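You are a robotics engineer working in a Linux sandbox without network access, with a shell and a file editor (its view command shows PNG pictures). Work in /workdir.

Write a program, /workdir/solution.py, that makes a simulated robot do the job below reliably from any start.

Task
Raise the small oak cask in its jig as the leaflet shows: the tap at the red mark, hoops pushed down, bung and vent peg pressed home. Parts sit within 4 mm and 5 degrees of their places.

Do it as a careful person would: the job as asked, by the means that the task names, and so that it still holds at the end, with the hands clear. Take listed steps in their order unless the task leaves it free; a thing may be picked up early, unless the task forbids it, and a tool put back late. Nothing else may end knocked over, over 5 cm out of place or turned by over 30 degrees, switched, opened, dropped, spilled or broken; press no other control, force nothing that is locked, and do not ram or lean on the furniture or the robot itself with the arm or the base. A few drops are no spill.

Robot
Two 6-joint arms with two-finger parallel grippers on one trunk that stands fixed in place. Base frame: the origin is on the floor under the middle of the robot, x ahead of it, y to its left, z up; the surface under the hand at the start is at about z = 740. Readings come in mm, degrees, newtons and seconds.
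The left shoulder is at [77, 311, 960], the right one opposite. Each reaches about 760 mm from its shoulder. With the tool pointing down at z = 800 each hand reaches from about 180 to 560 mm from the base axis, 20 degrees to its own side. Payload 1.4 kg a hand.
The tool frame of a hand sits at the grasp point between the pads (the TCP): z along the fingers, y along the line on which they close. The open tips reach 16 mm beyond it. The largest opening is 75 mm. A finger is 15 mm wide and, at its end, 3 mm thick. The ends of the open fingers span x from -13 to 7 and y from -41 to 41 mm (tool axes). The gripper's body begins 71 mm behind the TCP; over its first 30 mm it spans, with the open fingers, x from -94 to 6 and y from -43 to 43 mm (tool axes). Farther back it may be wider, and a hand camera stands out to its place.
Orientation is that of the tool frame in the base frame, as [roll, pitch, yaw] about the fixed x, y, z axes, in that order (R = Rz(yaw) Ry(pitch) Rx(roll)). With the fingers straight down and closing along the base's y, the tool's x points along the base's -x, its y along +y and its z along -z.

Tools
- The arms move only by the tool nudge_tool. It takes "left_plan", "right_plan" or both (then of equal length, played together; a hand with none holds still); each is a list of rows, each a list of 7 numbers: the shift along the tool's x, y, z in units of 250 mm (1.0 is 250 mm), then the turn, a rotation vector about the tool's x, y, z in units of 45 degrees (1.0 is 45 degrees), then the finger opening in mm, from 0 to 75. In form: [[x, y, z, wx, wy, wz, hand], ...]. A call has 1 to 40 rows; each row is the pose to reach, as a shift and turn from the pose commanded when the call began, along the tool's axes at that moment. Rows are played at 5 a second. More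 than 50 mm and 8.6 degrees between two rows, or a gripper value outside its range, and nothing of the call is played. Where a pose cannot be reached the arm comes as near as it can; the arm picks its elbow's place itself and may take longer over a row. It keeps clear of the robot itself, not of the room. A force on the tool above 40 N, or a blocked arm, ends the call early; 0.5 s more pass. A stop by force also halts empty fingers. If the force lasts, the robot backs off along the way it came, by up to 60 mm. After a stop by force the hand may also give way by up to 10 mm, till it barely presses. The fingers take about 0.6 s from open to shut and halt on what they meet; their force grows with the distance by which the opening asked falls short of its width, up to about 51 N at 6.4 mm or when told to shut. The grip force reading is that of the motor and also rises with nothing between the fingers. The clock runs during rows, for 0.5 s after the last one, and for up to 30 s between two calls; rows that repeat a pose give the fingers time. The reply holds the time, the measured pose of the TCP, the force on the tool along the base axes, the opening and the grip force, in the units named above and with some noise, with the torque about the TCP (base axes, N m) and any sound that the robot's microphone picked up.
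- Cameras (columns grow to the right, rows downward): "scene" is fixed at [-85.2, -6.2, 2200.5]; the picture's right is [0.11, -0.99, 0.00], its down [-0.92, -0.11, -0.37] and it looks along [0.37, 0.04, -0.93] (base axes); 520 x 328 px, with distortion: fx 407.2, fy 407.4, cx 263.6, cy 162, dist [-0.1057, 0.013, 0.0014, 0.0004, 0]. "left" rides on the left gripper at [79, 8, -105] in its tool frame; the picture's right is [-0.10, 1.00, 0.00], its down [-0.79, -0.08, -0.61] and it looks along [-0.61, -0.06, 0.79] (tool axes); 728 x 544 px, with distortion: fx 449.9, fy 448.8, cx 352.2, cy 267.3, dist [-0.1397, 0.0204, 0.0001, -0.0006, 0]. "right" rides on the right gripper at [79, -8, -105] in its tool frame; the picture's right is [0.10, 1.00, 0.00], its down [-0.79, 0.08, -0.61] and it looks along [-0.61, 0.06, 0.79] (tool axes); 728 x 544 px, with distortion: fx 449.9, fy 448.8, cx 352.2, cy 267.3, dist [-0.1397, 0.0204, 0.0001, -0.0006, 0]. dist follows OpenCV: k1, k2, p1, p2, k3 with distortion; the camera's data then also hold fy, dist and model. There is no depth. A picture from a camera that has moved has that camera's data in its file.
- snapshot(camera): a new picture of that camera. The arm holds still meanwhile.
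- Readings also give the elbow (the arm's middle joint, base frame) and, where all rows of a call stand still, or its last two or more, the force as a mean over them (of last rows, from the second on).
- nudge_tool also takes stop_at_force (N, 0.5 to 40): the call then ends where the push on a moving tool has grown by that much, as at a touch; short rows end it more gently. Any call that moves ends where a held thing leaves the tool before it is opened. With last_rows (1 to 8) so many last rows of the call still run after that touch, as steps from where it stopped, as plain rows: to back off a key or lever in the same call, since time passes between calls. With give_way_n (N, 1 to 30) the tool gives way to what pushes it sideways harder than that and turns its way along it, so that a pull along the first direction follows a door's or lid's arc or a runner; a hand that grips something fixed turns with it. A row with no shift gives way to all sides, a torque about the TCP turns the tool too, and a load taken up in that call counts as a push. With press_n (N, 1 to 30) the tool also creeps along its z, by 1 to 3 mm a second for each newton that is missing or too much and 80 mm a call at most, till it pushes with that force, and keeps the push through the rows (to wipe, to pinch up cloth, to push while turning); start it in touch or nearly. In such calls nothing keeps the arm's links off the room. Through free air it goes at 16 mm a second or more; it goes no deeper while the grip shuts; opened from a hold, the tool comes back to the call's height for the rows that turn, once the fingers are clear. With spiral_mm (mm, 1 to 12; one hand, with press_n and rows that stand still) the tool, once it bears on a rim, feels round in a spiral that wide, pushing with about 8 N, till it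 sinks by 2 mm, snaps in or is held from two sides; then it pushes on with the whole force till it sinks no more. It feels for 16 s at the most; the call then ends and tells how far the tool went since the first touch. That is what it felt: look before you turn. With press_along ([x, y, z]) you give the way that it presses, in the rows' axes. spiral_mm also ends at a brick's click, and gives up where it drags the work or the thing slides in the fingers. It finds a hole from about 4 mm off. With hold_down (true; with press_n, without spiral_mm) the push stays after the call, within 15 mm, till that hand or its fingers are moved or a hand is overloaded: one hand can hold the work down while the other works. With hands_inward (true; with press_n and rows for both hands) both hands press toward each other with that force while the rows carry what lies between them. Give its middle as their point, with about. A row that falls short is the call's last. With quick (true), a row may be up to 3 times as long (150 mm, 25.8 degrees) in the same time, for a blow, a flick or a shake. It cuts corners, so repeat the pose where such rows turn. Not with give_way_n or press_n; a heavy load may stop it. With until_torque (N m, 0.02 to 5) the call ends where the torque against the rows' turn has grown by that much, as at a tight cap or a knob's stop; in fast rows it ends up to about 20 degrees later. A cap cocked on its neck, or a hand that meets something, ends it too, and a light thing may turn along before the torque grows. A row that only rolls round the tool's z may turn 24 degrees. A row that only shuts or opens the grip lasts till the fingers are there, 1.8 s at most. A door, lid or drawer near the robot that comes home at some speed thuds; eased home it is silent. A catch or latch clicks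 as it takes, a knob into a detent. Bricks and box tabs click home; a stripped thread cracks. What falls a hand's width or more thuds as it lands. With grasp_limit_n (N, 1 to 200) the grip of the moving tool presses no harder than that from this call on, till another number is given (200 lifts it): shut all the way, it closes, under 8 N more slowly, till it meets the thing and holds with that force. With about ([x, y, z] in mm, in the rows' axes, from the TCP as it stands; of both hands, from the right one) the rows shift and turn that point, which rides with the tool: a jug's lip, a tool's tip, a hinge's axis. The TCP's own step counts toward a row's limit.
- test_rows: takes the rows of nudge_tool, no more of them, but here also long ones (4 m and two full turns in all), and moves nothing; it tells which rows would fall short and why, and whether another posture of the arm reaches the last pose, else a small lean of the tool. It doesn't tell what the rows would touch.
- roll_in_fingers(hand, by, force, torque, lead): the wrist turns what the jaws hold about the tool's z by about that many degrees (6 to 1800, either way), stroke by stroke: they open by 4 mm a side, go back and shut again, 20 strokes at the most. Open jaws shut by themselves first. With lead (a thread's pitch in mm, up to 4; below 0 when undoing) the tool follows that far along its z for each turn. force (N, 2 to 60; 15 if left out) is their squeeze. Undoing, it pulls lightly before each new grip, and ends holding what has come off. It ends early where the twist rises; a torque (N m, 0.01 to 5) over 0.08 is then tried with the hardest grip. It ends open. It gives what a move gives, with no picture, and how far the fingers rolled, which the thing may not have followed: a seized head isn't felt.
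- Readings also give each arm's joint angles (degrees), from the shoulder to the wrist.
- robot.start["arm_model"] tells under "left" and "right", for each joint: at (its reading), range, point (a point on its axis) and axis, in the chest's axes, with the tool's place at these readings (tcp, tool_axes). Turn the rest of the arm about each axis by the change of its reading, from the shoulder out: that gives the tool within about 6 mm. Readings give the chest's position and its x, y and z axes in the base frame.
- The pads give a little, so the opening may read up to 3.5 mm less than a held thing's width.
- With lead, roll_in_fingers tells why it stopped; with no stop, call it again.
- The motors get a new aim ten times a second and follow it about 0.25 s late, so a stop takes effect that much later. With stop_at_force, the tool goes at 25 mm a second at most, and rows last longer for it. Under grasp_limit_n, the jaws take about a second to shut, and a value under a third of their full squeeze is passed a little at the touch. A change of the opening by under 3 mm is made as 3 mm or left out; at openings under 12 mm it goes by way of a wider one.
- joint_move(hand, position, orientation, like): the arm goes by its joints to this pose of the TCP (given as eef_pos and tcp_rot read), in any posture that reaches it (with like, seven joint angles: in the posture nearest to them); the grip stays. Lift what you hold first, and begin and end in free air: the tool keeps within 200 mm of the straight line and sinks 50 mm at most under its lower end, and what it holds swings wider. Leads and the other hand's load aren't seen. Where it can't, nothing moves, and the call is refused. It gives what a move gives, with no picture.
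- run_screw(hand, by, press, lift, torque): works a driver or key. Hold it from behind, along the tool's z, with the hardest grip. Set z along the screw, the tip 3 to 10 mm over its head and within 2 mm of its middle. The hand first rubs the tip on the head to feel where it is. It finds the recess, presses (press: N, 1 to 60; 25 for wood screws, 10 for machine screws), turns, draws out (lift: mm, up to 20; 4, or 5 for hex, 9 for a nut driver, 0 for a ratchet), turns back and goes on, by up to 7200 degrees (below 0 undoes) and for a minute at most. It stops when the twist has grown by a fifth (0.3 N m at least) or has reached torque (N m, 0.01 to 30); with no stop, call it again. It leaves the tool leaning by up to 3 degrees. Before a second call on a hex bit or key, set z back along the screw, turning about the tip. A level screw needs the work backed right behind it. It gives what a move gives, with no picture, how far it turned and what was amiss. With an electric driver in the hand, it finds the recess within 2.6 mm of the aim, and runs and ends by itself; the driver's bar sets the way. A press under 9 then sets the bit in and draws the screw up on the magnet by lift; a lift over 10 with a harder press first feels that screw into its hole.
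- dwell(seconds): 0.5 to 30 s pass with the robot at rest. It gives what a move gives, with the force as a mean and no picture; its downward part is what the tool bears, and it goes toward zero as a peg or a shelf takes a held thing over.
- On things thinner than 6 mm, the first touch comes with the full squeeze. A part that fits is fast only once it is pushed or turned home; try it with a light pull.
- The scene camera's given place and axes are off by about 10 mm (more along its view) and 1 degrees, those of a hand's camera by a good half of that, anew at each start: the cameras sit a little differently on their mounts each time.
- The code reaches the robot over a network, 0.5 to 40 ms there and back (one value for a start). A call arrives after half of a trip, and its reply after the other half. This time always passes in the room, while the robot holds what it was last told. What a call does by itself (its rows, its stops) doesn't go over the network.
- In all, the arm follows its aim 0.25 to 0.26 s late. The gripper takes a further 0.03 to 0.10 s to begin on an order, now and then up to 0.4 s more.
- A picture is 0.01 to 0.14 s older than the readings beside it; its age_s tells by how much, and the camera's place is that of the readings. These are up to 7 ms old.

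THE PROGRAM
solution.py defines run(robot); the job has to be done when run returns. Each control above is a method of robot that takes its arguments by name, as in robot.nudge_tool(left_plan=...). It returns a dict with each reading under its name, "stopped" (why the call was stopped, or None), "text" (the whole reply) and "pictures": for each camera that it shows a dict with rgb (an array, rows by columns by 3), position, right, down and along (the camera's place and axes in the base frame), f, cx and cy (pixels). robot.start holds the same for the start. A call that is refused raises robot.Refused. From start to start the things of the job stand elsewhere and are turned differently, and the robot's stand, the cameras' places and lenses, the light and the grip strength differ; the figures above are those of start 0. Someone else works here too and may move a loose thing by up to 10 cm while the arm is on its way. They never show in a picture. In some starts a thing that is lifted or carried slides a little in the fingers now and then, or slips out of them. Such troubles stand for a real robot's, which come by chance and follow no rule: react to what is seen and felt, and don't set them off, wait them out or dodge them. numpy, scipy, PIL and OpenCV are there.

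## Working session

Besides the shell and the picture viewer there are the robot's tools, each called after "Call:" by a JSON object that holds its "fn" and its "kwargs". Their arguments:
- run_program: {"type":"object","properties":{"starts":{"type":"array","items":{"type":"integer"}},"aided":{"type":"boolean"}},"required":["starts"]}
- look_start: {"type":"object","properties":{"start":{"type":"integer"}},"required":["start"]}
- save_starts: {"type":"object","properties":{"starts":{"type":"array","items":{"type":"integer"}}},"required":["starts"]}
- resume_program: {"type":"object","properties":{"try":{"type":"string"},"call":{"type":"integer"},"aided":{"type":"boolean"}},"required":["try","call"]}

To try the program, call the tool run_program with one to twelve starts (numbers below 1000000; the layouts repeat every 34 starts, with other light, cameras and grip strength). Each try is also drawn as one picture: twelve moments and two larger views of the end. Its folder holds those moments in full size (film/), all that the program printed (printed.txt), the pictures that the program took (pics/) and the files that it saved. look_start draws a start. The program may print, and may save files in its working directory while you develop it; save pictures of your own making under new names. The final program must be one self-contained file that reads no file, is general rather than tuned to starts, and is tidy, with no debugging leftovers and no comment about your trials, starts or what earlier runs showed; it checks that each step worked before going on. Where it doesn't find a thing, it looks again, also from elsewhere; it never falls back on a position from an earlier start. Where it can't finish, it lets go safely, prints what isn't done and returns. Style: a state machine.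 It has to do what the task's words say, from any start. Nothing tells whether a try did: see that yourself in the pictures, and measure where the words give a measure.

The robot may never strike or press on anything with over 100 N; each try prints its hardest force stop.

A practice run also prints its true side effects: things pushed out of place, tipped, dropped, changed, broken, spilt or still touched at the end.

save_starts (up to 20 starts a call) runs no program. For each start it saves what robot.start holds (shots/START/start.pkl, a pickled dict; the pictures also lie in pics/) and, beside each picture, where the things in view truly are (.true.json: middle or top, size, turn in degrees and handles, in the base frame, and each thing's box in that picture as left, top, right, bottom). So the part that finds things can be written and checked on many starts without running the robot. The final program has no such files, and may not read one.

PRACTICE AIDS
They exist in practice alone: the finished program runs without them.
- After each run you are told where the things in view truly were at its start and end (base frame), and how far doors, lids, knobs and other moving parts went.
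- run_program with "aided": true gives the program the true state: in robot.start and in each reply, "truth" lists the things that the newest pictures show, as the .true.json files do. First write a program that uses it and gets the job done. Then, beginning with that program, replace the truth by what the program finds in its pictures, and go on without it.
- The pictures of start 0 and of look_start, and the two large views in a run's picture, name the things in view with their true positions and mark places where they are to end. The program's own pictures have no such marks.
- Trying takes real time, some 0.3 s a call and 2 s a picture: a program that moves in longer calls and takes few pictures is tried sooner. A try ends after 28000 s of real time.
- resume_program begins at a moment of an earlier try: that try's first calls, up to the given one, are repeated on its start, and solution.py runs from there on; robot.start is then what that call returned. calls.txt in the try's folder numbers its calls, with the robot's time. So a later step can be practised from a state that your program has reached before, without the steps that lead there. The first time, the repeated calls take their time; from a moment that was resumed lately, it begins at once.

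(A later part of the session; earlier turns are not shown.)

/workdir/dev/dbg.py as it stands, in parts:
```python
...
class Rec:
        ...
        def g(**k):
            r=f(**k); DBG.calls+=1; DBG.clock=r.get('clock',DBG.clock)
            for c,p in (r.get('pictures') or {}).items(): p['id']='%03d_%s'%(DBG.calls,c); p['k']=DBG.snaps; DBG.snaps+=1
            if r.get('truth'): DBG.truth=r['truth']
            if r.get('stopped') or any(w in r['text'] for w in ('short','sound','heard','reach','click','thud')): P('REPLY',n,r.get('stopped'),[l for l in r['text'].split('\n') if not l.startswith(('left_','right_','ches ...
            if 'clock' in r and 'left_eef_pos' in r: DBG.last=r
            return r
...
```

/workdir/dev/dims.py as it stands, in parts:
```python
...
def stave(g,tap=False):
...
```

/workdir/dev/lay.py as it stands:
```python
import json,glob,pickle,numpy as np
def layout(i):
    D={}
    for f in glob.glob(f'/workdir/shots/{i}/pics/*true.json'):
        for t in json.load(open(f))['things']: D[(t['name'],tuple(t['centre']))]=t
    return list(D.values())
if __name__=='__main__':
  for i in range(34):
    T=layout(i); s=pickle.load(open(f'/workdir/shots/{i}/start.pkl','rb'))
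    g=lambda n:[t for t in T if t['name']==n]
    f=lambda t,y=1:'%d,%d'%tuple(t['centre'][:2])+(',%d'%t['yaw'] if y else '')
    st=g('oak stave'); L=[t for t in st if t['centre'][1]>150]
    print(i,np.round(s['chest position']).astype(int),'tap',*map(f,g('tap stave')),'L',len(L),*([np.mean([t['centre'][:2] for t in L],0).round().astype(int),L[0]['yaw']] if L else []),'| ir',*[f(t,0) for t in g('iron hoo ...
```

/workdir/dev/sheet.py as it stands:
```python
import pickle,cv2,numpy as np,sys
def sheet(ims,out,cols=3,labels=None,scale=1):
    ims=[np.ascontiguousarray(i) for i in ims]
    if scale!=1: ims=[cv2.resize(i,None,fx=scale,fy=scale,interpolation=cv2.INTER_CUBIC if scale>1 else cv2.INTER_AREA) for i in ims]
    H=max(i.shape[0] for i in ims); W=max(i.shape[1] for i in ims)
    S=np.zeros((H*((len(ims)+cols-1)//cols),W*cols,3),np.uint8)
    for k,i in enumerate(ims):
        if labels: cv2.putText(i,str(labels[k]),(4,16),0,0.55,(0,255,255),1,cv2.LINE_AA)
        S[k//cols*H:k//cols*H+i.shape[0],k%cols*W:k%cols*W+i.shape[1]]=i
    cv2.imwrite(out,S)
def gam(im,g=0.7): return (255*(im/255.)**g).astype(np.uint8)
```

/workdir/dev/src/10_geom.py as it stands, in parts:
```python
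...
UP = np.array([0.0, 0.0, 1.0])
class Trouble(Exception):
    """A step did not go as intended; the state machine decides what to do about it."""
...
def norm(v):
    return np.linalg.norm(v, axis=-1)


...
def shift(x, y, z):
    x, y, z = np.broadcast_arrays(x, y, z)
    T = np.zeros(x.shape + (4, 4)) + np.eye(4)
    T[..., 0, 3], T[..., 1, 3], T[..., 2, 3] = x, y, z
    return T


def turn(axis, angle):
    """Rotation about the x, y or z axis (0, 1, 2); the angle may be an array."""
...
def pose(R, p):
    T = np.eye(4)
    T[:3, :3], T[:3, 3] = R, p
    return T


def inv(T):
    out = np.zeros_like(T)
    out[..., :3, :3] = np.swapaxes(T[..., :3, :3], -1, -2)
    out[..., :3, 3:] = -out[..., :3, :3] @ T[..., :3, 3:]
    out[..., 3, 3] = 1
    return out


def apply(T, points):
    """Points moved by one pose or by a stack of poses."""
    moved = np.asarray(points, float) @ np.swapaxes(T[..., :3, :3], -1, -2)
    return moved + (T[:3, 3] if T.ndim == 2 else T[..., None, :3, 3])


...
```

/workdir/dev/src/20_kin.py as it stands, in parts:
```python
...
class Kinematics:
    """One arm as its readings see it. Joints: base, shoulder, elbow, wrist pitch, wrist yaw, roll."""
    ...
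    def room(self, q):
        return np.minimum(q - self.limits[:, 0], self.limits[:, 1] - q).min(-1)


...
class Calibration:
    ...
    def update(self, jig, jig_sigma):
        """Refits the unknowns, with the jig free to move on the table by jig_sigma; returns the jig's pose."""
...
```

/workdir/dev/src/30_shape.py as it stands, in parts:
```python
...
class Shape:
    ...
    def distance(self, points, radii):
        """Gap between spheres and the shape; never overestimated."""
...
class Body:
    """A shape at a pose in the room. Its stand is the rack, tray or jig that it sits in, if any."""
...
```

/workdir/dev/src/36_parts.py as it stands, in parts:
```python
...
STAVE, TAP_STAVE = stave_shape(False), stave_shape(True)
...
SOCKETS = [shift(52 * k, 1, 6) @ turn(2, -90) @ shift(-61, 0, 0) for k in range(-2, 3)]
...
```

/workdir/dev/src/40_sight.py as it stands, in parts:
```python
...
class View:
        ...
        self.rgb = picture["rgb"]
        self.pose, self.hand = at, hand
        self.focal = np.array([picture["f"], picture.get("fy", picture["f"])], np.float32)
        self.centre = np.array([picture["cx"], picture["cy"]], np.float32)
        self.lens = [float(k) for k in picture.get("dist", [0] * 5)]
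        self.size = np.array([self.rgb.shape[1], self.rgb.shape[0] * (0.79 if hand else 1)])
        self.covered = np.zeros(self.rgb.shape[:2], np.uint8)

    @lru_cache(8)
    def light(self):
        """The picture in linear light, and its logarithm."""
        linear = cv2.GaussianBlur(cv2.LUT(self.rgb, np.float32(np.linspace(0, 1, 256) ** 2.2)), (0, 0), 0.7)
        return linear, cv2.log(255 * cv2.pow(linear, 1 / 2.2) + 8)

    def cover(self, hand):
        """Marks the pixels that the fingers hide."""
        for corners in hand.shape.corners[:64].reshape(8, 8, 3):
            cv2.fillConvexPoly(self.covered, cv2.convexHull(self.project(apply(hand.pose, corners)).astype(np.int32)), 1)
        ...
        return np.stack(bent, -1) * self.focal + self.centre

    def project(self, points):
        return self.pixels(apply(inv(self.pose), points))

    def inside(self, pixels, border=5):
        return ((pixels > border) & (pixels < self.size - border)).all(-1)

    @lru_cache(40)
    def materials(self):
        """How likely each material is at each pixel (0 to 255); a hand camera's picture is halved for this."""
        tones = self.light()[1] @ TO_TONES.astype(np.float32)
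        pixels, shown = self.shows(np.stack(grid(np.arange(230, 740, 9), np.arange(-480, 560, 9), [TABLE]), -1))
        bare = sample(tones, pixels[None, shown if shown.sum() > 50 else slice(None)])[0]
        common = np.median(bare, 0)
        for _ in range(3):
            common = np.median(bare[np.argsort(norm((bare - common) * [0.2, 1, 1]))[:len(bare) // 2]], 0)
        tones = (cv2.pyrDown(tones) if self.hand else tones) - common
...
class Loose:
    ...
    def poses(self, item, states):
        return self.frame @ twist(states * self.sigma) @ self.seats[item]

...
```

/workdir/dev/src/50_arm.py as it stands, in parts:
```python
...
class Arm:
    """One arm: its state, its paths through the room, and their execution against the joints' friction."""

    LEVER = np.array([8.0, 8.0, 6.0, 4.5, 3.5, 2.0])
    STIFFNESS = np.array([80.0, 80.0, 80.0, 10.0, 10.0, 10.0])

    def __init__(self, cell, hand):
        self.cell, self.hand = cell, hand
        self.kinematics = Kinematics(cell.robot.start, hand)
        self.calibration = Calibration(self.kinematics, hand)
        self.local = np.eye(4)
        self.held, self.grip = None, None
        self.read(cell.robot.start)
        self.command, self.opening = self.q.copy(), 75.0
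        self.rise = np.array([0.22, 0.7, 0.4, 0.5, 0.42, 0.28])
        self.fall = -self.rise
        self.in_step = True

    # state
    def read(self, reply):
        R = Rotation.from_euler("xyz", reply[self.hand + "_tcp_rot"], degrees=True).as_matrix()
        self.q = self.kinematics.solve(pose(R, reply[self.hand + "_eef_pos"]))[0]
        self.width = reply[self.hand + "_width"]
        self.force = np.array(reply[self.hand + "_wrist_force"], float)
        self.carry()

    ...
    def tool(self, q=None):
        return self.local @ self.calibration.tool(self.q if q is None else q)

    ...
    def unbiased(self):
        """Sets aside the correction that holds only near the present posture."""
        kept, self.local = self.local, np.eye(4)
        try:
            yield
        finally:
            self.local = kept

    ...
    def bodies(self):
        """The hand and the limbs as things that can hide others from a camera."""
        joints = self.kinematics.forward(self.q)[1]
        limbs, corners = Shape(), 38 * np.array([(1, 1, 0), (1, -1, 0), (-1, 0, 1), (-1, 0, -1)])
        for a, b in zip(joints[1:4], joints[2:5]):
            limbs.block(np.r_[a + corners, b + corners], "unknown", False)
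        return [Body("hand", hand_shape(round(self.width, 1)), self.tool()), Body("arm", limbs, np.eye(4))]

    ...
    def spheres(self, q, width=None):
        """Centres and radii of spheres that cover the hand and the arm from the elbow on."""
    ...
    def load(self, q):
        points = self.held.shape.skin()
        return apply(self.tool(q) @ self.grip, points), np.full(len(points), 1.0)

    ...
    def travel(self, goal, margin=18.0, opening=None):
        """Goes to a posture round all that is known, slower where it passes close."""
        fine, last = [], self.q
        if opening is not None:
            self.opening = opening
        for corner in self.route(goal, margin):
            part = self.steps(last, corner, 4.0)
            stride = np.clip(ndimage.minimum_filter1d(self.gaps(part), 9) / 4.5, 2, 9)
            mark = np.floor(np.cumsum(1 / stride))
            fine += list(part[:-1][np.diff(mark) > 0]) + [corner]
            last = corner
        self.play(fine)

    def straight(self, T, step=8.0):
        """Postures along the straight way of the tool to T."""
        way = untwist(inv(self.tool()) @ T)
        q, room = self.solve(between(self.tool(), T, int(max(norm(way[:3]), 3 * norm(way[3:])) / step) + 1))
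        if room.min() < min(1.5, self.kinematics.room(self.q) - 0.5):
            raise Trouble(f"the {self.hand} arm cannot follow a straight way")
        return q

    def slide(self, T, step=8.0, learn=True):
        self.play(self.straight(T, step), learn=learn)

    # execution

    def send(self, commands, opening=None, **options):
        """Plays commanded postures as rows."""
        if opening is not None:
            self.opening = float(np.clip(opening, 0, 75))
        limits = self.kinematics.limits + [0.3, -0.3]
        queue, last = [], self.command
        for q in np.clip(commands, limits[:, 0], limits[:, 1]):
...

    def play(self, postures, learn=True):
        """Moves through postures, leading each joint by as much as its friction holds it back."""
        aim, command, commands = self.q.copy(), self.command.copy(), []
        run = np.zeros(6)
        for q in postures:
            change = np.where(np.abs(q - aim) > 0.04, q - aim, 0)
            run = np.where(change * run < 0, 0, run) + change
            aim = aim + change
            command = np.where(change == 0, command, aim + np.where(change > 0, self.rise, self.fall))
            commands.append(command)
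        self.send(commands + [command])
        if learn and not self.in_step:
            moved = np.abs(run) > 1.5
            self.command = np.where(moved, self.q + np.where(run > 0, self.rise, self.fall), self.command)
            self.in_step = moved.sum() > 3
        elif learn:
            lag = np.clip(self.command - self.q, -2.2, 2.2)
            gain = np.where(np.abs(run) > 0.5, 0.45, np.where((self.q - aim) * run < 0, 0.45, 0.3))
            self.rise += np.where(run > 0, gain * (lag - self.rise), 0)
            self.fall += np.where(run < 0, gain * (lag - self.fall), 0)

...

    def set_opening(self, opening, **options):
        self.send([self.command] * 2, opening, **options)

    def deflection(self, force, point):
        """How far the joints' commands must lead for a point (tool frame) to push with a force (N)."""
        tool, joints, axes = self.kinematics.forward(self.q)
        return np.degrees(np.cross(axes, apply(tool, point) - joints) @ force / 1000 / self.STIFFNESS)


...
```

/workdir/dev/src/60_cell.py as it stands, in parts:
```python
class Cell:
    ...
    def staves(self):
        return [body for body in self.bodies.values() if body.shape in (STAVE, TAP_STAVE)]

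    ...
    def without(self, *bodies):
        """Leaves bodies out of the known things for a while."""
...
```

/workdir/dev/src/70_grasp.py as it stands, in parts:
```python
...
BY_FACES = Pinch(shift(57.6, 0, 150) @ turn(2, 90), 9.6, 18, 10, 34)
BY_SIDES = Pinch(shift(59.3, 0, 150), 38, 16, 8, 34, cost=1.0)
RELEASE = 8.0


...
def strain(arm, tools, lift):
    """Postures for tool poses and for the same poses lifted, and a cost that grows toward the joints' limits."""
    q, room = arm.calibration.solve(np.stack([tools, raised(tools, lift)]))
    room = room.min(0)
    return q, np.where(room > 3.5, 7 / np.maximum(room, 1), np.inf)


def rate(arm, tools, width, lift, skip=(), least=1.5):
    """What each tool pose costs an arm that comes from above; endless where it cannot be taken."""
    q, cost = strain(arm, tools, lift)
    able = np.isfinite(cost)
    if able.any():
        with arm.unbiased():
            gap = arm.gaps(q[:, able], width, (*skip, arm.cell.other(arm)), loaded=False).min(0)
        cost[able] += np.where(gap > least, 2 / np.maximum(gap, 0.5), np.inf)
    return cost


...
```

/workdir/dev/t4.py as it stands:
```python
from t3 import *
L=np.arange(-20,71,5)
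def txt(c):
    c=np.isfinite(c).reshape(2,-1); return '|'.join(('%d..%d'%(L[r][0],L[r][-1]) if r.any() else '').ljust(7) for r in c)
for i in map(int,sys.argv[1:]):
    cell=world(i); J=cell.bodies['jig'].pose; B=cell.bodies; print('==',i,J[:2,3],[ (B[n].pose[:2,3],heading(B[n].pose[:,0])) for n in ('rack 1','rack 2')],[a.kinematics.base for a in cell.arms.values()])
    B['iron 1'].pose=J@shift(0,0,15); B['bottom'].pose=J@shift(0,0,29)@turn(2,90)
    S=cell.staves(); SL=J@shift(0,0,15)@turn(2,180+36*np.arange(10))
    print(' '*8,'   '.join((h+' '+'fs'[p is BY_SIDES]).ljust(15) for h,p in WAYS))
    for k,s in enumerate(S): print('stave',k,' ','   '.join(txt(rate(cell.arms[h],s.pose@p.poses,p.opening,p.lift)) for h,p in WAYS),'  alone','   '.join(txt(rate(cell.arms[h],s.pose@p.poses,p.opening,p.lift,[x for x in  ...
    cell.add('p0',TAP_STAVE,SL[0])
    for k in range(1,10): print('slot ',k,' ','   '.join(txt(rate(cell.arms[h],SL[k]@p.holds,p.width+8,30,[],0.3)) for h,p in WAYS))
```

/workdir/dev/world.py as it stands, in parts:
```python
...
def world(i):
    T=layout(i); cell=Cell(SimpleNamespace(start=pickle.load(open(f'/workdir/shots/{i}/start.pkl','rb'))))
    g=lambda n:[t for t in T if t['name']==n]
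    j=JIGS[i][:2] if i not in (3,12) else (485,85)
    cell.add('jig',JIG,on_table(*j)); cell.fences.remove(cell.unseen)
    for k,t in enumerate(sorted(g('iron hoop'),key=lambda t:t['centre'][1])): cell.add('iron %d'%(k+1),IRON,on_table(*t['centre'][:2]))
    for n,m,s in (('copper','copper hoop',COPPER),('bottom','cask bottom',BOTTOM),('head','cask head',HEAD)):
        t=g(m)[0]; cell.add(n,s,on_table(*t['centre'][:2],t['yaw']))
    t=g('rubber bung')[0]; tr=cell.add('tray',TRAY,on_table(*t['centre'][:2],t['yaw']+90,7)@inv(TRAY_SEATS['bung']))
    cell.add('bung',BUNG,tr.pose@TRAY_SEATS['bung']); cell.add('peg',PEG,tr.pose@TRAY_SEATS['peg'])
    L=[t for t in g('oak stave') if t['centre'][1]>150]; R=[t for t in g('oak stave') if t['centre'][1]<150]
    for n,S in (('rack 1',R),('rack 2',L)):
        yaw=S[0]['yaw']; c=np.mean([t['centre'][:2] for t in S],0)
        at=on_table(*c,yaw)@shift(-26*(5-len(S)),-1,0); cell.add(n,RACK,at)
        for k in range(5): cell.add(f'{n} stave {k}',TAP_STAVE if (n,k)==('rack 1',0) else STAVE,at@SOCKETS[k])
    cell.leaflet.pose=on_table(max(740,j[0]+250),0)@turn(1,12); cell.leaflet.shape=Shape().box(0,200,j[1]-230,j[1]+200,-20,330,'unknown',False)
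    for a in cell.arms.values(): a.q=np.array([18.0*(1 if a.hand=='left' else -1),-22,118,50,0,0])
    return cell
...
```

```bash
cd /workdir/dev; cat > f2.py <<'EOF'
from core import *
from collections import defaultdict
for run,i in (('015_start0',0),('015_start1',1)):
    K=Kinematics(pickle.load(open(f'/workdir/shots/{i}/start.pkl','rb')),'left')
    L=pickle.load(open(f'/workdir/runs/{run}/fits.pkl','rb'))[1]
    E=[]
    for k in range(0,len(L),6):
        G=L[k:k+6]; e=np.array([np.r_[apply(K.tool(q),[[0,0,0],[0,0,0]])[0]-K.tool(a)[:3,3], apply(K.tool(q),apply(inv(K.tool(a)),K.tool(a)[:3,3]-135*UP))-(K.tool(a)[:3,3]-135*UP)] for _,_,q0,a,q in G])
        print(G[0][0],G[0][1][2],'mean',e.mean(0),'sd',e.std(0,ddof=1))
        E+=[(a-q)-np.mean([g[3]-g[4] for g in G],0) for _,_,q0,a,q in G]
    print(np.corrcoef(np.array(E).T))
EOF
python f2.py; sed -n 1,12p /workdir/runs/015_start0/calls.txt | cut -c1-300
```

```text
a 1 mean [-1.03 -0.18 -0.9  -1.48 -0.09 -0.9 ] sd [1.19 0.91 1.22 1.46 1.05 1.21]
a -1 mean [-1.2   0.2  -2.03 -1.84  0.51 -2.03] sd [0.82 0.95 2.24 1.42 0.99 2.23]
b 1 mean [-1.9  -0.09 -2.75 -2.84  0.21 -2.75] sd [0.78 0.89 1.97 0.83 1.07 1.97]
b -1 mean [-0.95 -0.17 -1.64 -1.44 -0.07 -1.64] sd [0.72 0.43 0.6  0.94 0.49 0.6 ]
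c 1 mean [-1.07 -0.16 -0.9  -1.56 -0.1  -0.9 ] sd [1.15 1.01 1.75 1.38 1.25 1.75]
c -1 mean [-1.33  0.45 -2.52 -2.23  0.81 -2.51] sd [0.78 1.1  0.66 0.9  1.21 0.66]
d 1 mean [-0.57  0.19 -1.3  -1.14  0.37 -1.3 ] sd [1.39 0.76 1.98 2.05 1.02 1.97]
d -1 mean [-0.96  0.26 -2.06 -1.64  0.52 -2.06] sd [0.67 0.65 1.19 1.06 0.91 1.19]
e 1 mean [-0.45 -0.25 -1.61 -0.85 -0.21 -1.61] sd [0.75 0.97 1.45 1.17 1.19 1.45]
e -1 mean [-0.97  0.07 -1.23 -1.51  0.33 -1.23] sd [0.81 0.98 1.39 1.09 1.23 1.39]
a 1 mean [-1.36  0.23 -1.92 -1.94  0.53 -1.91] sd [1.16 0.7  2.31 1.72 0.91 2.31]
a -1 mean [-0.87 -0.57 -2.46 -1.54 -0.38 -2.46] sd [0.61 0.62 0.82 0.72 0.68 0.82]
b 1 mean [-1.17  0.09 -1.46 -1.84  0.27 -1.46] sd [1.   0.86 1.31 1.16 1.08 1.3 ]
b -1 mean [-0.54  0.01 -2.9  -1.31  0.24 -2.89] sd [0.7  0.56 1.13 0.71 0.62 1.13]
c 1 mean [-0.5  -1.07 -2.61 -0.89 -0.98 -2.61] sd [0.78 1.2  2.26 1.19 1.34 2.26]
c -1 mean [-0.35  0.11 -2.67 -0.89  0.1  -2.66] sd [1.03 0.87 1.38 1.47 1.16 1.38]
d 1 mean [-0.61 -0.87 -0.96 -0.9  -0.91 -0.96] sd [0.68 0.71 1.65 1.08 0.86 1.65]
d -1 mean [-0.97 -0.28 -2.56 -1.67  0.02 -2.56] sd [0.67 0.52 1.26 1.01 0.67 1.26]
e 1 mean [-0.8  -0.15 -1.97 -1.31 -0.09 -1.97] sd [1.01 0.88 2.14 1.28 1.03 2.14]
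e -1 mean [-1.33  0.15 -2.13 -1.89  0.22 -2.13] sd [1.01 0.7  1.06 1.24 0.93 1.06]
[[ 1.    0.08  0.01 -0.03  0.4   0.46]
 [ 0.08  1.   -0.67  0.46 -0.01 -0.08]
 [ 0.01 -0.67  1.   -0.79 -0.04  0.03]
 [-0.03  0.46 -0.79  1.   -0.06 -0.01]
 [ 0.4  -0.01 -0.04 -0.06  1.    0.42]
 [ 0.46 -0.08  0.03 -0.01  0.42  1.  ]]
a 1 mean [-0.72  1.19 -2.52 -1.49  1.31 -2.52] sd [1.06 0.62 1.15 1.58 0.75 1.15]
a -1 mean [-1.12 -0.08 -1.36 -1.69  0.06 -1.36] sd [0.69 0.54 1.35 0.75 0.52 1.34]
b 1 mean [-1.15  0.18 -2.12 -1.82  0.27 -2.12] sd [0.76 0.34 2.19 1.27 0.59 2.18]
b -1 mean [-1.36  0.07 -2.06 -2.    0.24 -2.06] sd [0.67 0.53 1.13 0.87 0.78 1.12]
c 1 mean [-0.94  0.78 -1.62 -1.52  0.74 -1.61] sd [0.68 1.03 1.17 0.75 1.08 1.17]
c -1 mean [-1.25 -0.34 -2.68 -2.07 -0.2  -2.68] sd [0.87 0.9  0.84 1.19 0.73 0.84]
d 1 mean [-0.51  0.12 -1.93 -0.9   0.18 -1.93] sd [0.52 0.95 1.72 0.79 0.98 1.72]
d -1 mean [-1.56 -0.12 -2.9  -2.29  0.1  -2.89] sd [0.48 1.09 1.62 1.01 1.18 1.61]
e 1 mean [-1.34 -0.35 -0.81 -1.65 -0.38 -0.81] sd [0.8  0.47 1.64 1.09 0.76 1.64]
e -1 mean [-1.42  0.21 -2.56 -2.16  0.42 -2.55] sd [0.63 0.77 1.19 0.75 0.84 1.19]
a 1 mean [-1.91 -0.01 -4.06 -2.85  0.39 -4.05] sd [1.33 0.74 1.55 1.68 0.81 1.55]
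a -1 mean [-1.29  0.22 -3.24 -2.19  0.59 -3.24] sd [0.42 0.45 0.93 0.65 0.39 0.93]
b 1 mean [-1.8  -0.1  -2.46 -2.57  0.05 -2.46] sd [1.09 0.49 1.45 1.16 0.44 1.45]
b -1 mean [-1.49 -0.22 -2.92 -2.3   0.16 -2.92] sd [0.7  1.18 1.35 0.94 1.11 1.35]
c 1 mean [-1.6   0.2  -1.94 -2.24  0.44 -1.94] sd [1.5  0.36 2.12 2.15 0.6  2.12]
c -1 mean [-1.05  0.41 -3.63 -1.86  0.68 -3.63] sd [1.06 0.67 2.23 1.74 0.88 2.23]
d 1 mean [-0.69 -0.46 -1.21 -0.72 -0.47 -1.21] sd [0.97 0.86 1.84 1.39 0.92 1.84]
d -1 mean [-1.51  0.75 -3.56 -2.39  0.91 -3.55] sd [0.45 1.03 1.15 0.64 1.29 1.15]
e 1 mean [-1.67  0.63 -2.23 -2.44  0.93 -2.23] sd [0.75 0.6  2.14 0.95 0.67 2.13]
e -1 mean [-1.91  0.44 -2.14 -2.69  0.74 -2.13] sd [0.53 0.8  1.47 0.82 0.92 1.46]
[[ 1.   -0.07 -0.06  0.02  0.51  0.3 ]
 [-0.07  1.   -0.53  0.27 -0.14 -0.08]
 [-0.06 -0.53  1.   -0.71 -0.04 -0.16]
 [ 0.02  0.27 -0.71  1.    0.01  0.06]
 [ 0.51 -0.14 -0.04  0.01  1.    0.45]
 [ 0.3  -0.08 -0.16  0.06  0.45  1.  ]]
1 6.4 s nudge_tool
2 10.9 s nudge_tool
3 17.1 s nudge_tool
4 20.2 s nudge_tool
5 23.4 s nudge_tool
6 26.5 s nudge_tool
7 29.7 s nudge_tool
8 32.8 s nudge_tool
9 35.9 s nudge_tool
10 38.8 s nudge_tool
11 41.5 s nudge_tool
12 44.3 s nudge_tool
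```

```bash
cd /workdir/dev; cp -r src src_v1; python - <<'EOF'
import re
s=open('src/50_arm.py').read()
a=s.index('    def slide(self, T, step=8.0, learn=True):'); b=s.index('    # execution')
s=s[:a]+'''    def slide(self, T, step=8.0):
        self.play(self.straight(T, step))

'''+s[b:]
a=s.index('    def play(self, postures, learn=True):'); b=s.index('    def set_opening')
s=s[:a]+'''    def play(self, postures):
        """Moves through postures, leading each joint by as much as its friction holds it back."""
        change = np.diff(np.r_[[self.q], postures], axis=0)
        commands = postures + self.sag + 0.85 * self.FRICTION * np.clip(change / 0.1, -1, 1)
        self.send([*commands, commands[-1], postures[-1] + self.sag])
        self.settled = 0

    def ease(self, T, step=4.0, force=None, point=(0, 0, 0), fade=8, tremor=1.8):
        """Goes straight to T with a tremor that frees the joints of their friction and then dies away.

        With a force (N), a point given in the tool frame comes to push on what it meets.
        """
        aims = self.straight(T, step) + self.sag
        lead = np.zeros(6) if force is None else self.deflection(force, point)
        bearing = np.zeros(6) if self.free else self.command - self.sag - self.q
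        aims = np.r_[aims, np.tile(aims[-1], (fade + 1, 1))]
        aims += bearing + (lead - bearing) * np.minimum(np.arange(1, len(aims) + 1) / (len(aims) - fade + 1), 1)[:, None]
        sizes = np.r_[np.full(len(aims) - fade - 1, tremor), np.linspace(tremor, 0.6, fade), 0]
        self.free = force is None
        self.send(aims + (sizes * (-1) ** np.arange(len(sizes)))[:, None] * self.FRICTION * [1, 1, -1, 1, 1, 1])

    def settle(self, T, within=1.0, point=(0, 0, 0), tries=3):
        """Eases to T through free air until a point given in the tool frame is where T has it."""
        for _ in range(tries):
            self.ease(T)
            if self.in_step:
                self.sag = self.sag + np.clip(self.command - self.q - self.sag, -0.8, 0.8) / (self.settled + 2)
                self.settled += 1
            else:
                self.command, self.in_step = self.q + self.sag, True
            error = apply(self.tool(), point) - apply(T, point)
            if norm(error * [1, 1, 0.5]) < within:
                break
        return error

'''+s[b:]
s=s.replace('''        self.rise = np.array([0.22, 0.7, 0.4, 0.5, 0.42, 0.28])
        self.fall = -self.rise
        self.in_step = True
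''','''        self.sag = np.array([0.0, 0.0, -0.35, 0.1, 0.0, 0.0])
        self.in_step, self.free, self.settled = True, True, 0
''')
s=s.replace('''    STIFFNESS = np.array([80.0, 80.0, 80.0, 10.0, 10.0, 10.0])
''','''    STIFFNESS = np.array([80.0, 80.0, 80.0, 10.0, 10.0, 10.0])
    FRICTION = np.array([0.27, 1.1, 0.5, 0.42, 0.47, 0.35])
''')
s=s.replace('''        self.send([*commands, commands[-1], postures[-1] + self.sag])
        self.settled = 0
''','''        self.free, self.settled = True, 0
        self.send([*commands, commands[-1], postures[-1] + self.sag])
''')
s=s.replace("        self.play(fine)\n","        self.play(np.array(fine))\n")
open('src/50_arm.py','w').write(s)
s=open('src/40_sight.py').read()
s=s.replace("@lru_cache(8)\n    def light","@lru_cache(4)\n    def light").replace("@lru_cache(8)\n    def slopes","@lru_cache(3)\n    def slopes").replace("@lru_cache(40)\n    def materials","@lru_cache(32)\n    def materials")
open('src/40_sight.py','w').write(s)
EOF
grep -n "straight" -A7 src/50_arm.py | head -30
```

```text
169:    def straight(self, T, step=8.0):
170:        """Postures along the straight way of the tool to T."""
171-        way = untwist(inv(self.tool()) @ T)
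172-        q, room = self.solve(between(self.tool(), T, int(max(norm(way[:3]), 3 * norm(way[3:])) / step) + 1))
173-        if room.min() < min(1.5, self.kinematics.room(self.q) - 0.5):
174:            raise Trouble(f"the {self.hand} arm cannot follow a straight way")
175-        return q
176-
177-    def slide(self, T, step=8.0):
178:        self.play(self.straight(T, step))
179-
180-    # execution
181-
182-    def send(self, commands, opening=None, **options):
183-        """Plays commanded postures as rows."""
184-        if opening is not None:
185-            self.opening = float(np.clip(opening, 0, 75))
--
211:        """Goes straight to T with a tremor that frees the joints of their friction and then dies away.
212-
213-        With a force (N), a point given in the tool frame comes to push on what it meets.
214-        """
215:        aims = self.straight(T, step) + self.sag
216-        lead = np.zeros(6) if force is None else self.deflection(force, point)
217-        bearing = np.zeros(6) if self.free else self.command - self.sag - self.q
218-        aims = np.r_[aims, np.tile(aims[-1], (fade + 1, 1))]
219-        aims += bearing + (lead - bearing) * np.minimum(np.arange(1, len(aims) + 1) / (len(aims) - fade + 1), 1)[:, None]
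220-        sizes = np.r_[np.full(len(aims) - fade - 1, tremor), np.linspace(tremor, 0.6, fade), 0]
221-        self.free = force is None
222-        self.send(aims + (sizes * (-1) ** np.arange(len(sizes)))[:, None] * self.FRICTION * [1, 1, -1, 1, 1, 1])
```

```bash
cd /workdir/dev; cat > src/75_plan.py <<'EOF'


# ---------------------------------------------------------------- the order of the staves

SLOTS = shift(0, 0, 15) @ turn(2, 180 + 36 * np.arange(10))
FOOT = np.array([57.6, 0.0, 0.0])


def approach(before, after):
    """From where, in a slot's frame, a stave comes in past the neighbours that are there."""
    return np.array([(4, 9, 22)[int(before) + int(after)], 8 * (int(before) - int(after)), 30.0])


def slot_of(cell, stave):
    """The slot in which a stave stands, or None."""
    jig = cell.bodies["jig"]
    return int(norm(apply(jig.pose @ SLOTS, [FOOT])[:, 0] - apply(stave.pose, FOOT)).argmin()) if stave.stand is jig else None


def way_in(cell, slot):
    filled = [slot_of(cell, stave) for stave in cell.staves()]
    return approach((slot - 1) % 10 in filled, (slot + 1) % 10 in filled)


class StavePlanner:
    """Finds in which order, and by which arm and grasp, the staves can be brought to their slots.

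    Places are the ten slots and the spots of the staves outside. The cask is taken apart in thought, by a
    beam search; a slot out of direct reach is served by way of a free one, where the grasp is changed.
    """

    def __init__(self, cell):
        standing = {slot_of(cell, stave): stave for stave in cell.staves()}
        slots = cell.bodies["jig"].pose @ SLOTS
        self.places = [standing.get(k) or Body("slot", STAVE, slots[k]) for k in range(10)]
        self.places += [stave for stave in cell.staves() if stave not in self.places]
        self.now = np.array([place.name != "slot" for place in self.places])
        self.ways = [(arm, pinch, k) for arm in cell.arms.values() for pinch in STAVE_PINCHES for k in range(len(pinch.poses))]
        with cell.without(*self.places):
            tables = [self.tables(arm, pinch) for arm in cell.arms.values() for pinch in STAVE_PINCHES]
        self.take, self.put, self.close, self.take_past, self.put_past = map(np.concatenate, zip(*tables))

    def tables(self, arm, pinch):
        """Costs by grasp and place: of taking, putting and closing a gap, and of doing so past each other place."""
        count = len(self.places)
        take, put, close = np.full((3, len(pinch.poses), count), np.inf)
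        past = np.zeros((2, len(pinch.poses), count, count))
        for k, place in enumerate(self.places):
            tools, slot = place.pose @ pinch.poses, k < 10
            lift = place.pose[:3, :3] @ approach(0, 0) if slot else pinch.lift * UP
            take[:, k] = rate(arm, tools, pinch.opening, lift) + pinch.costs
            if slot:
                put[:, k] = take[:, k] - pinch.costs
                close[:, k] = strain(arm, tools, place.pose[:3, :3] @ approach(1, 1))[1] + 3
            able = np.isfinite(take[:, k])
            for table, width, least in zip(past, (pinch.opening, pinch.width + RELEASE), (1.5, 0.3)) if able.any() else ():
                with arm.unbiased():
                    points, radii = arm.spheres(strain(arm, tools[able], lift)[0], width)
                for j, other in enumerate(self.places):
                    if norm(other.pose[:2, 3] - place.pose[:2, 3]) < 350 and (j != k or pinch is not BY_FACES):
                        local = apply(inv(other.pose), points)
                        gap = other.shape.distance(local.reshape(-1, 3), np.resize(radii, local.size // 3))
                        table[able, k, j] = nearness(gap.reshape(local.shape[:-1]).min((0, 2)), least)
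        own = np.diagonal(past, axis1=2, axis2=3).copy()
        past[:, :, range(count), range(count)] = 0
        return take + own[0], put + own[1], close, past[0], past[1]

    def undo(self, state, movable, sources):
        """The moves that can have led to a state of the places, each as (cost, way, from, to)."""
        ends, moves = np.flatnonzero(state[:10] & movable[:10]), []
        starts = np.flatnonzero(~state & sources)
        if len(ends) and len(starts):
            closing = state[(ends - 1) % 10] & state[(ends + 1) % 10]
            put = self.put[:, ends] + self.put_past[:, ends][..., state].max(-1) + np.where(closing, self.close[:, ends], 0)
            take = self.take[:, starts] + self.take_past[:, starts][..., state & ~movable].max(-1, initial=0)
            beside = self.take_past[:, starts][..., ends]
            for i, end in enumerate(ends):
                cost = put[:, i:i + 1] + take + np.delete(beside, i, -1).max(-1, initial=0) + 4
                moves += [(least, way, start, end) for least, way, start in zip(cost.min(0), cost.argmin(0), starts)
                          if np.isfinite(least)]
        return moves

    def first_move(self):
        """The first move of the best plan: for the tap stave until it stands at the mark, then for all the rest."""
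        tap = np.array([place.shape is TAP_STAVE for place in self.places])
        slot = np.arange(len(tap)) < 10
        if tap[0]:
            fixed, goal = tap, slot
        else:
            fixed = self.now & ~tap
            goal = fixed | (np.arange(len(tap)) == 0)
        beam, known, best = [(0.0, goal, None)], {goal.tobytes()}, (np.inf, None)
        for _ in range((self.now & ~fixed & ~slot).sum() + 7):
            found = {}
            for spent, state, _ in beam:
                for cost, *move in self.undo(state, ~fixed, (slot | self.now) & ~fixed):
                    earlier = state.copy()
                    earlier[move[1:]] = True, False
                    key = earlier.tobytes()
                    if (earlier == self.now).all():
                        best = min(best, (spent + cost, move), key=lambda pair: pair[0])
                    elif key not in known and spent + cost < found.get(key, best)[0]:
                        found[key] = spent + cost, earlier, move
            beam = sorted(found.values(), key=lambda item: item[0] + 12 * (self.now & ~item[1]).sum())[:120]
            known.update(state.tobytes() for _, state, _ in beam)
        if best[1] is None:
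            raise Trouble("the staves cannot all be brought to their slots")
        way, start, end = best[1]
        arm, pinch, k = self.ways[way]
        return SimpleNamespace(arm=arm, body=self.places[start], pinch=pinch, grasp=pinch.poses[k], hold=pinch.holds[k],
                               slot=int(end), cost=best[0])
EOF
python - <<'EOF'
s=open('src/70_grasp.py').read()
s=s.replace("RELEASE = 8.0\n","STAVE_PINCHES = BY_FACES, BY_SIDES\nRELEASE = 8.0\n")
s=s.replace('''        cost[able] += np.where(gap > least, 2 / np.maximum(gap, 0.5), np.inf)
''','''        cost[able] += nearness(gap, least)
''')
s=s.replace('''def rate(arm''','''def nearness(gap, least):
    return np.where(gap > least, 2 / np.maximum(gap, 0.5), np.inf)


def rate(arm''')
s=s.replace('''    room = room.min(0)
''','''    room = np.minimum(room, (q[..., 2] - 12) / 3).min(0)
''')
open('src/70_grasp.py','w').write(s)
s=open('world.py').read()
s=s.replace("at@SOCKETS[k])\n","at@SOCKETS[k]).stand=cell.bodies[n]\n")
open('world.py','w').write(s)
EOF
cat > t5.py <<'EOF'
from world import *
def sim(i,dj=(0,0)):
    cell=world(i); jig=cell.bodies['jig']; jig.pose=shift(*dj,0)@jig.pose; J=jig.pose; B=cell.bodies; t=time.time(); out=[]
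    B['iron 1'].pose=J@shift(0,0,15); B['bottom'].pose=J@shift(0,0,29)@turn(2,90)
    for n in range(22):
        if all(s.stand is jig for s in cell.staves()): break
        try: m=StavePlanner(cell).first_move()
        except Trouble: out.append('FAIL'); break
        k=slot_of(cell,m.body)
        out.append('%s%s%d:%s>%d'%(m.arm.hand[0].upper(),'fs'[m.pinch is not BY_FACES],abs(np.degrees(np.arccos(-m.grasp[2,2]))).round(),m.body.name[5]+m.body.name[-1] if k is None else k,m.slot)+('(%.0f)'%m.cost if n==1 else ''))
        m.body.stand,m.body.pose=jig,J@SLOTS[m.slot]
    print(i,J[:2,3].round(),len(out),' '.join(out),round(time.time()-t,1),flush=True)
if __name__=='__main__':
    for i in map(int,sys.argv[1:]): sim(i)
EOF
(python t5.py 0 1 2 3 4 5 6 7 8 > /tmp/a.txt &  python t5.py 13 17 32 9 10 11 12 14 > /tmp/b.txt; wait); cat /tmp/a.txt /tmp/b.txt
```

```text
0 [506.  95.] 10 Rf40:10>0 Rs35:12>2(71) Rf35:13>3 Rf45:14>4 Lf15:24>1 Lf60:20>5 Lf30:21>6 Rf35:11>9 Lf15:23>8 Lf25:22>7 5.5
1 [484.  92.] 10 Rf30:10>0 Rf30:11>9(66) Lf25:21>6 Rf65:14>5 Rf40:13>4 Lf15:23>1 Lf20:24>2 Lf10:22>8 Rf35:12>3 Lf25:20>7 6.6
2 [534.  90.] 11 Lf35:10>0 Lf45:11>3(79) Ls40:3>5 Rf45:14>4 Lf50:12>3 Lf30:24>2 Lf25:23>1 Lf35:20>6 Rf40:13>9 Lf20:22>8 Lf30:21>7 6.9
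3 [485.  85.] 10 Rf30:10>0 Lf25:20>6(64) Rf65:14>5 Rf40:13>4 Lf10:24>1 Rf30:11>2 Lf5:23>9 Rf35:12>3 Lf10:22>8 Lf25:21>7 6.1
4 [527. 135.] 12 Lf40:10>0 Lf45:11>3(86) Ls35:3>5 Lf55:12>3 Rf50:3>4 Lf60:13>3 Lf15:23>1 Lf25:24>2 Rf45:14>9 Lf35:20>6 Lf15:22>8 Lf30:21>7 8.0
5 [479.  65.] 11 Rf25:10>0 Rs25:13>2(78) Ls35:2>4 Lf5:24>9 Lf40:11>3 Lf45:20>5 Lf30:21>6 Lf10:23>8 Lf25:22>7 Rf25:14>2 Lf50:12>1 6.6
6 [540.  88.] 12 Rf40:10>0 Lf55:11>3(90) Ls40:3>5 Rs40:14>2 Rf50:2>4 Lf60:12>3 Lf30:24>2 Lf25:23>1 Rf40:13>9 Lf40:20>6 Lf20:22>8 Lf30:21>7 7.2
7 [460.  95.] 12 Lf20:10>0 Rs25:12>2(85) Lf15:2>9 Rs25:13>2 Ls25:2>4 Rs25:14>2 Lf45:11>1 Lf20:21>5 Lf30:24>3 Lf5:23>8 Lf15:22>7 Lf25:20>6 8.8
8 [593.  77.] 2 Rs45:10>0 FAIL 1.4
13 [480.  84.] 2 Lf65:10>0 FAIL 1.5
17 [536. 158.] 12 Lf20:10>0 Lf35:21>6(89) Ls35:6>5 Lf65:13>3 Rf55:3>4 Rs45:14>2 Lf45:12>3 Lf35:20>6 Lf10:24>9 Lf30:11>1 Lf15:23>8 Lf30:22>7 7.6
32 [479.  83.] 12 Rf30:10>0 Rs25:11>2(86) Lf20:2>9 Rs25:12>2 Ls30:2>4 Lf20:20>5 Rs25:13>2 Rf30:14>3 Lf20:24>1 Lf25:21>6 Lf10:23>8 Lf20:22>7 8.2
9 [508.  82.] 13 Rf35:10>0 Rs35:12>2(95) Lf40:2>3 Ls35:3>5 Rs35:13>2 Rf40:2>4 Rf35:14>3 Lf65:11>2 Lf25:24>1 Lf10:23>9 Lf30:20>6 Lf15:22>8 Lf25:21>7 8.5
10 [473. 126.] 11 Rs35:10>2 Lf15:2>0(5) Rs30:11>2 Lf20:24>1 Lf20:21>6 Rf65:14>5 Rf45:13>4 Lf0:23>9 Lf5:22>8 Rf35:12>3 Lf20:20>7 7.9
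11 [484.  68.] 10 Rf25:10>0 Lf45:11>1(61) Rf25:12>2 Rf30:13>3 Rf40:14>4 Lf5:24>9 Lf50:20>5 Lf30:21>6 Lf10:23>8 Lf25:22>7 5.6
12 [485.  85.] 11 Rf30:10>0 Rs30:11>2(68) Lf20:2>1 Rf30:13>2 Rf30:12>3 Rf40:14>4 Lf50:20>5 Lf5:23>9 Lf30:21>6 Lf10:24>8 Lf25:22>7 6.7
14 [523.  59.] 11 Rf35:10>0 Rf35:12>3(75) Ls40:3>5 Rf45:14>4 Rf35:13>3 Lf30:24>2 Lf30:23>1 Rf35:11>9 Lf35:20>6 Lf20:22>8 Lf30:21>7 6.3
```

```bash
cd /workdir/dev; (python t5.py 15 16 18 19 20 21 22 23 24 > /tmp/a.txt &  python t5.py 25 26 27 28 29 30 31 33 > /tmp/b.txt; wait); cat /tmp/a.txt /tmp/b.txt | cut -c1-150; sed -i 's/^from t3 import \*/from t3 import *\nimport t3/' t4.py; python t4.py 13 8
```

```text
15 [544.  56.] 12 Lf45:10>0 Lf30:11>2(88) Rf45:2>4 Ls40:4>5 Rf45:14>4 Rf35:13>3 Lf35:24>2 Lf30:23>1 Lf40:20>6 Lf30:21>7 Rf40:12>9 Lf25:22>8 8.0
16 [488. 124.] 12 Lf20:10>0 Rs35:12>2(85) Ls30:2>4 Lf5:24>9 Lf45:9>5 Rf35:14>3 Lf5:23>9 Lf55:11>2 Lf45:13>1 Lf25:20>6 Lf5:22>8 Lf15:21>7 9.5
18 [546.  65.] 12 Lf50:10>0 Rs40:13>2(95) Rf50:2>4 Ls40:4>5 Rf45:14>4 Lf45:24>3 Lf30:23>2 Lf25:22>1 Lf40:20>6 Lf30:21>7 Rf50:11>8 Rf40:12>9 7.7
19 [484.  98.] 11 Rf30:10>0 Rs30:11>2(69) Lf20:2>1 Rf35:13>2 Rf30:12>3 Rf40:14>4 Lf20:23>5 Lf5:24>9 Lf30:20>6 Lf10:22>8 Lf25:21>7 7.7
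20 [533.  66.] 12 Rf40:10>0 Lf40:21>6(93) Ls45:6>4 Ls40:4>5 Rf45:14>4 Rs40:12>2 Rf40:13>3 Lf20:24>1 Lf40:20>6 Lf30:22>7 Rf35:11>9 Lf25:23>8 7.5
21 [550. 167.] 12 Lf15:10>0 Lf50:12>3(87) Ls40:3>5 Lf55:13>3 Rf60:3>4 Lf65:14>3 Lf40:20>6 Lf15:24>1 Lf40:11>2 Lf10:23>9 Lf20:22>8 Lf30:21>7 7.4
22 [473.  74.] 11 Lf20:10>0 Rs25:13>2(81) Ls35:2>4 Lf20:11>9 Rs25:14>2 Lf50:12>1 Lf35:24>3 Lf20:21>5 Lf5:23>8 Lf15:22>7 Lf30:20>6 7.3
23 [536.  92.] 11 Lf20:10>0 Rf40:12>3(76) Ls40:3>5 Rf50:14>4 Rf40:13>3 Lf30:11>2 Lf25:24>1 Lf40:20>6 Lf15:23>9 Lf20:22>8 Lf30:21>7 7.1
24 [463.  96.] 11 Rf25:10>0 Rs25:11>2(71) Lf0:24>9 Rf30:12>3 Lf25:3>1 Rf30:13>3 Rf35:14>4 Lf20:20>5 Lf5:23>8 Lf15:22>7 Lf25:21>6 7.5
25 [512.  72.] 10 Rf35:10>0 Lf25:11>1(66) Rf35:13>2 Rf35:12>3 Rf45:14>4 Lf65:20>5 Lf35:21>6 Lf5:24>9 Lf15:23>8 Lf25:22>7 6.5
26 [478. 106.] 10 Rf30:10>0 Rf65:14>5(66) Rf40:13>4 Rf30:11>3 Rf35:12>2 Lf15:24>1 Lf25:21>6 Lf5:23>9 Lf10:22>8 Lf25:20>7 7.6
27 [544. 125.] 11 Lf30:10>0 Lf50:12>3(79) Ls40:3>5 Rf55:14>4 Lf60:13>3 Lf20:24>1 Lf40:11>2 Lf40:20>6 Lf15:23>9 Lf20:22>8 Lf30:21>7 6.9
28 [503. 119.] 11 Lf20:10>0 Rs35:13>2(84) Ls35:2>4 Lf60:20>5 Rs35:14>2 Lf45:11>3 Lf30:21>6 Lf5:24>9 Lf50:12>1 Lf15:23>8 Lf25:22>7 8.0
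29 [500.  86.] 11 Rf35:10>0 Rs30:11>2(71) Lf25:2>1 Rf35:12>2 Rf35:13>3 Rf45:14>4 Lf55:20>5 Lf30:21>6 Lf5:24>9 Lf15:23>8 Lf25:22>7 7.3
30 [509. 133.] 14 Rf40:10>0 Rf40:11>9(103) Lf30:9>6 Ls35:6>4 Lf20:21>7 Lf70:7>5 Rf40:12>9 Lf30:9>6 Rs40:14>2 Lf35:24>3 Lf20:23>1 Rf40:13>9 Lf10:22>8 L
31 [503.  88.] 12 Lf35:10>0 Lf40:11>3(85) Ls35:3>5 Rf35:14>3 Rf45:3>4 Lf35:24>3 Lf5:23>9 Lf30:20>6 Lf60:13>2 Lf50:12>1 Lf10:22>8 Lf20:21>7 8.1
33 [497. 113.] 12 Lf45:10>0 Rs35:14>2(88) Ls35:2>4 Rf35:12>9 Lf55:9>5 Lf30:24>3 Lf60:11>2 Lf20:23>1 Rf35:13>9 Lf25:20>6 Lf10:22>8 Lf20:21>7 8.5
== 13 [480.5  84.5] [(array([ 363.33, -105.52]), np.float64(-68.0)), (array([359.9 , 383.16]), np.float64(-64.0))] [array([ 59.6, 300.1, 960. ]), array([  59.6, -299.9,  960. ])]
         left f            left s            right f           right s        
stave 0   65..70 |                 |-15..-10   -20..-10|35..40           |          alone 65..70 |                 |-15..-10   -20..-10|35..70           |       
stave 1          |                 |          -20..10|20..40           |          alone        |                 |          -20..10|20..70           |-5..5  
stave 2          |                 |          -20..25|5..40            |35..60    alone        |                 |          -20..25|5..60            |-5..60 
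stave 3          |                 |          -20..40|-15..50          |35..70    alone        |                 |          -20..45|-15..50          |-5..70 
stave 4          |                 |          -20..40|-20..40          |35..70    alone        |                 |          -20..55|-20..40          |-5..70 
stave 5   -20..35|-20..40          |-10..50          |                 |          alone -20..35|-20..55          |-10..50          |                 |       
stave 6   -20..45|-20..40          |-10..65          |                 |          alone -20..45|-20..45          |-10..65          |                 |       
stave 7   -20..40|-20..30          |-10..65          |                 |          alone -20..55|-20..30          |-10..65          |                 |       
stave 8   -20..40|-20..20          |-10..70          |                 |          alone -20..70|-20..20          |-10..70          |                 |       
stave 9   -20..40|-20..5           |-10..70          |                 |          alone -20..70|-20..5           |-10..70          |                 |       
slot  1   5..55  |                 |                 |                 |       
slot  2   15..55 |          25..70 |-20..-10   30..30 |                 |25..70 
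slot  3   25..40 |          25..70 |          30..35 |                 |       
slot  4          |          25..70 |          35..70 |                 |       
slot  5   -20..-20|40..70    25..40 |          60..70 |                 |       
slot  6          |20..70    25..70 |-20..-15          |          45..50 |       
slot  7          |10..70           |                 |          45..70 |       
slot  8          |5..70            |0..45            |          65..70 |       
slot  9   -10..25|-20..45          |                 |                 |       
== 8 [593.  77.] [(array([ 456.87, -214.48]), np.float64(-58.00000000000001)), (array([470.8 , 339.67]), np.float64(-94.0))] [array([ 60.1, 299.9, 960. ]), array([  60.1, -300.1,  960. ])]
         left f            left s            right f           right s        
stave 0          |                 |          -20..40|-10..35          |35..70    alone        |                 |          -20..40|-10..35          |-5..70 
stave 1          |                 |          -20..60|-20..25          |35..70    alone        |                 |          -20..60|-20..25          |0..70  
stave 2          |                 |          -10..40|-20..20          |35..70    alone        |                 |          -10..70|-20..20          |0..70  
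stave 3          |                 |          -5..40 |-20..5           |35..70    alone 60..60 |                 |          -5..70 |-20..5           |5..70  
stave 4          |                 |          5..40  |-20..-10          |35..70    alone        |                 |          5..70  |-20..-10          |5..70  
stave 5   -20..10|0..40            |35..70           |                 |          alone -20..10|0..70            |5..70            |                 |       
stave 6   -20..15|-10..40          |35..70           |                 |          alone -20..15|-10..70          |5..70            |                 |       
stave 7   -20..25|-20..40          |35..70           |                 |          alone -20..25|-20..60          |0..70            |                 |       
stave 8   -20..35|-20..45          |35..70           |                 |          alone -20..35|-20..45          |0..70            |                 |       
stave 9   -20..40|-20..30          |35..70           |60..70           |          alone -20..50|-20..30          |0..70            |60..70           |       
slot  1   30..55 |                 |                 |                 |       
slot  2   35..70 |                 |          55..70 |                 |50..70 
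slot  3   55..70 |          55..70 |          45..70 |                 |       
slot  4          |          45..70 |          60..70 |                 |       
slot  5          |                 |                 |                 |       
slot  6          |45..70    60..70 |                 |          65..70 |       
slot  7          |35..70           |                 |          70..70 |       
slot  8          |30..70           |35..70           |55..70           |       
slot  9          |                 |                 |45..55           |       
```

```bash
cd /workdir/dev; cat > t6.py <<'EOF'
from world import *
L=np.arange(-20,71,5)
def txt(c):
    c=np.isfinite(c).reshape(2,-1); return '|'.join(('%d..%d'%(L[r][0],L[r][-1]) if r.any() else '').ljust(7) for r in c)
def dump(cell):
    p=StavePlanner(cell)
    for k in range(1,len(p.places)):
        c=p.take[:,k]+p.take_past[:,k][:,p.now].max(-1); u=p.put[:,k]+p.put_past[:,k][:,p.now].max(-1)
        print('%2d'%k,'take','  '.join(txt(x) for x in c.reshape(4,-1)),' put' if k<10 else '','  '.join(txt(x) for x in u.reshape(4,-1)) if k<10 else '')
if __name__=='__main__':
  for i in map(int,sys.argv[1:]):
    cell=world(i); jig=cell.bodies['jig']; J=jig.pose; B=cell.bodies
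    B['iron 1'].pose=J@shift(0,0,15); B['bottom'].pose=J@shift(0,0,29)@turn(2,90)
    s=B['rack 1 stave 0']; s.pose,s.stand=J@SLOTS[0],jig
    dump(cell); print(cell.arms['left'].kinematics.links,cell.arms['left'].kinematics.wrist)
EOF
python t6.py 13
```

```text
 1 take 5..60  |                |                |                |         put 5..55  |                |                |                |       
 2 take 15..50 |         25..70 |-20..-10  30..30 |                |25..70   put 15..50 |         25..70 |-20..-10  30..30 |                |25..70 
 3 take 25..40 |         25..70 |         30..35 |                |         put 25..40 |         25..70 |         30..35 |                |       
 4 take        |         25..60 |         35..70 |                |         put        |         25..60 |         35..70 |                |       
 5 take -20..-20|45..70   25..40 |         60..70 |                |         put -20..-20|45..70   25..40 |         60..70 |                |       
 6 take        |20..70   25..60 |-20..-20         |         45..50 |         put        |20..70   25..60 |-20..-20         |         45..50 |       
 7 take        |10..70          |                |         50..70 |         put        |10..70          |                |         50..70 |       
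 8 take        |5..60           |0..40           |         65..70 |         put        |5..65           |0..45           |         65..70 |       
 9 take -15..25|-20..45         |                |                |         put -10..25|-20..45         |                |                |       
10 take        |                |         -20..10|20..40          |         
11 take        |                |         -20..25|5..40           |35..60   
12 take        |                |         -20..40|-15..50         |35..70   
13 take        |                |         -20..40|-20..40         |35..70   
14 take -20..35|-20..40         |-10..50         |                |         
15 take -20..45|-20..40         |-10..65         |                |         
16 take -20..40|-20..30         |-10..65         |                |         
17 take -20..40|-20..20         |-10..70         |                |         
18 take -20..40|-20..5          |-10..70         |                |         
[264.   252.2   74.06] [ -43.96    0.   -166.3 ]
```

```bash
cd /workdir/dev; sed -i 's/\[:120\]/[:BEAM[0]]/' src/75_plan.py; echo "BEAM=[1500]" >> src/75_plan.py; time python t5.py 13
```

```text
13 [480.  84.] 2 Lf65:10>0 FAIL 4.3
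real	0m4.735s
user	0m4.796s
sys	0m0.036s
```

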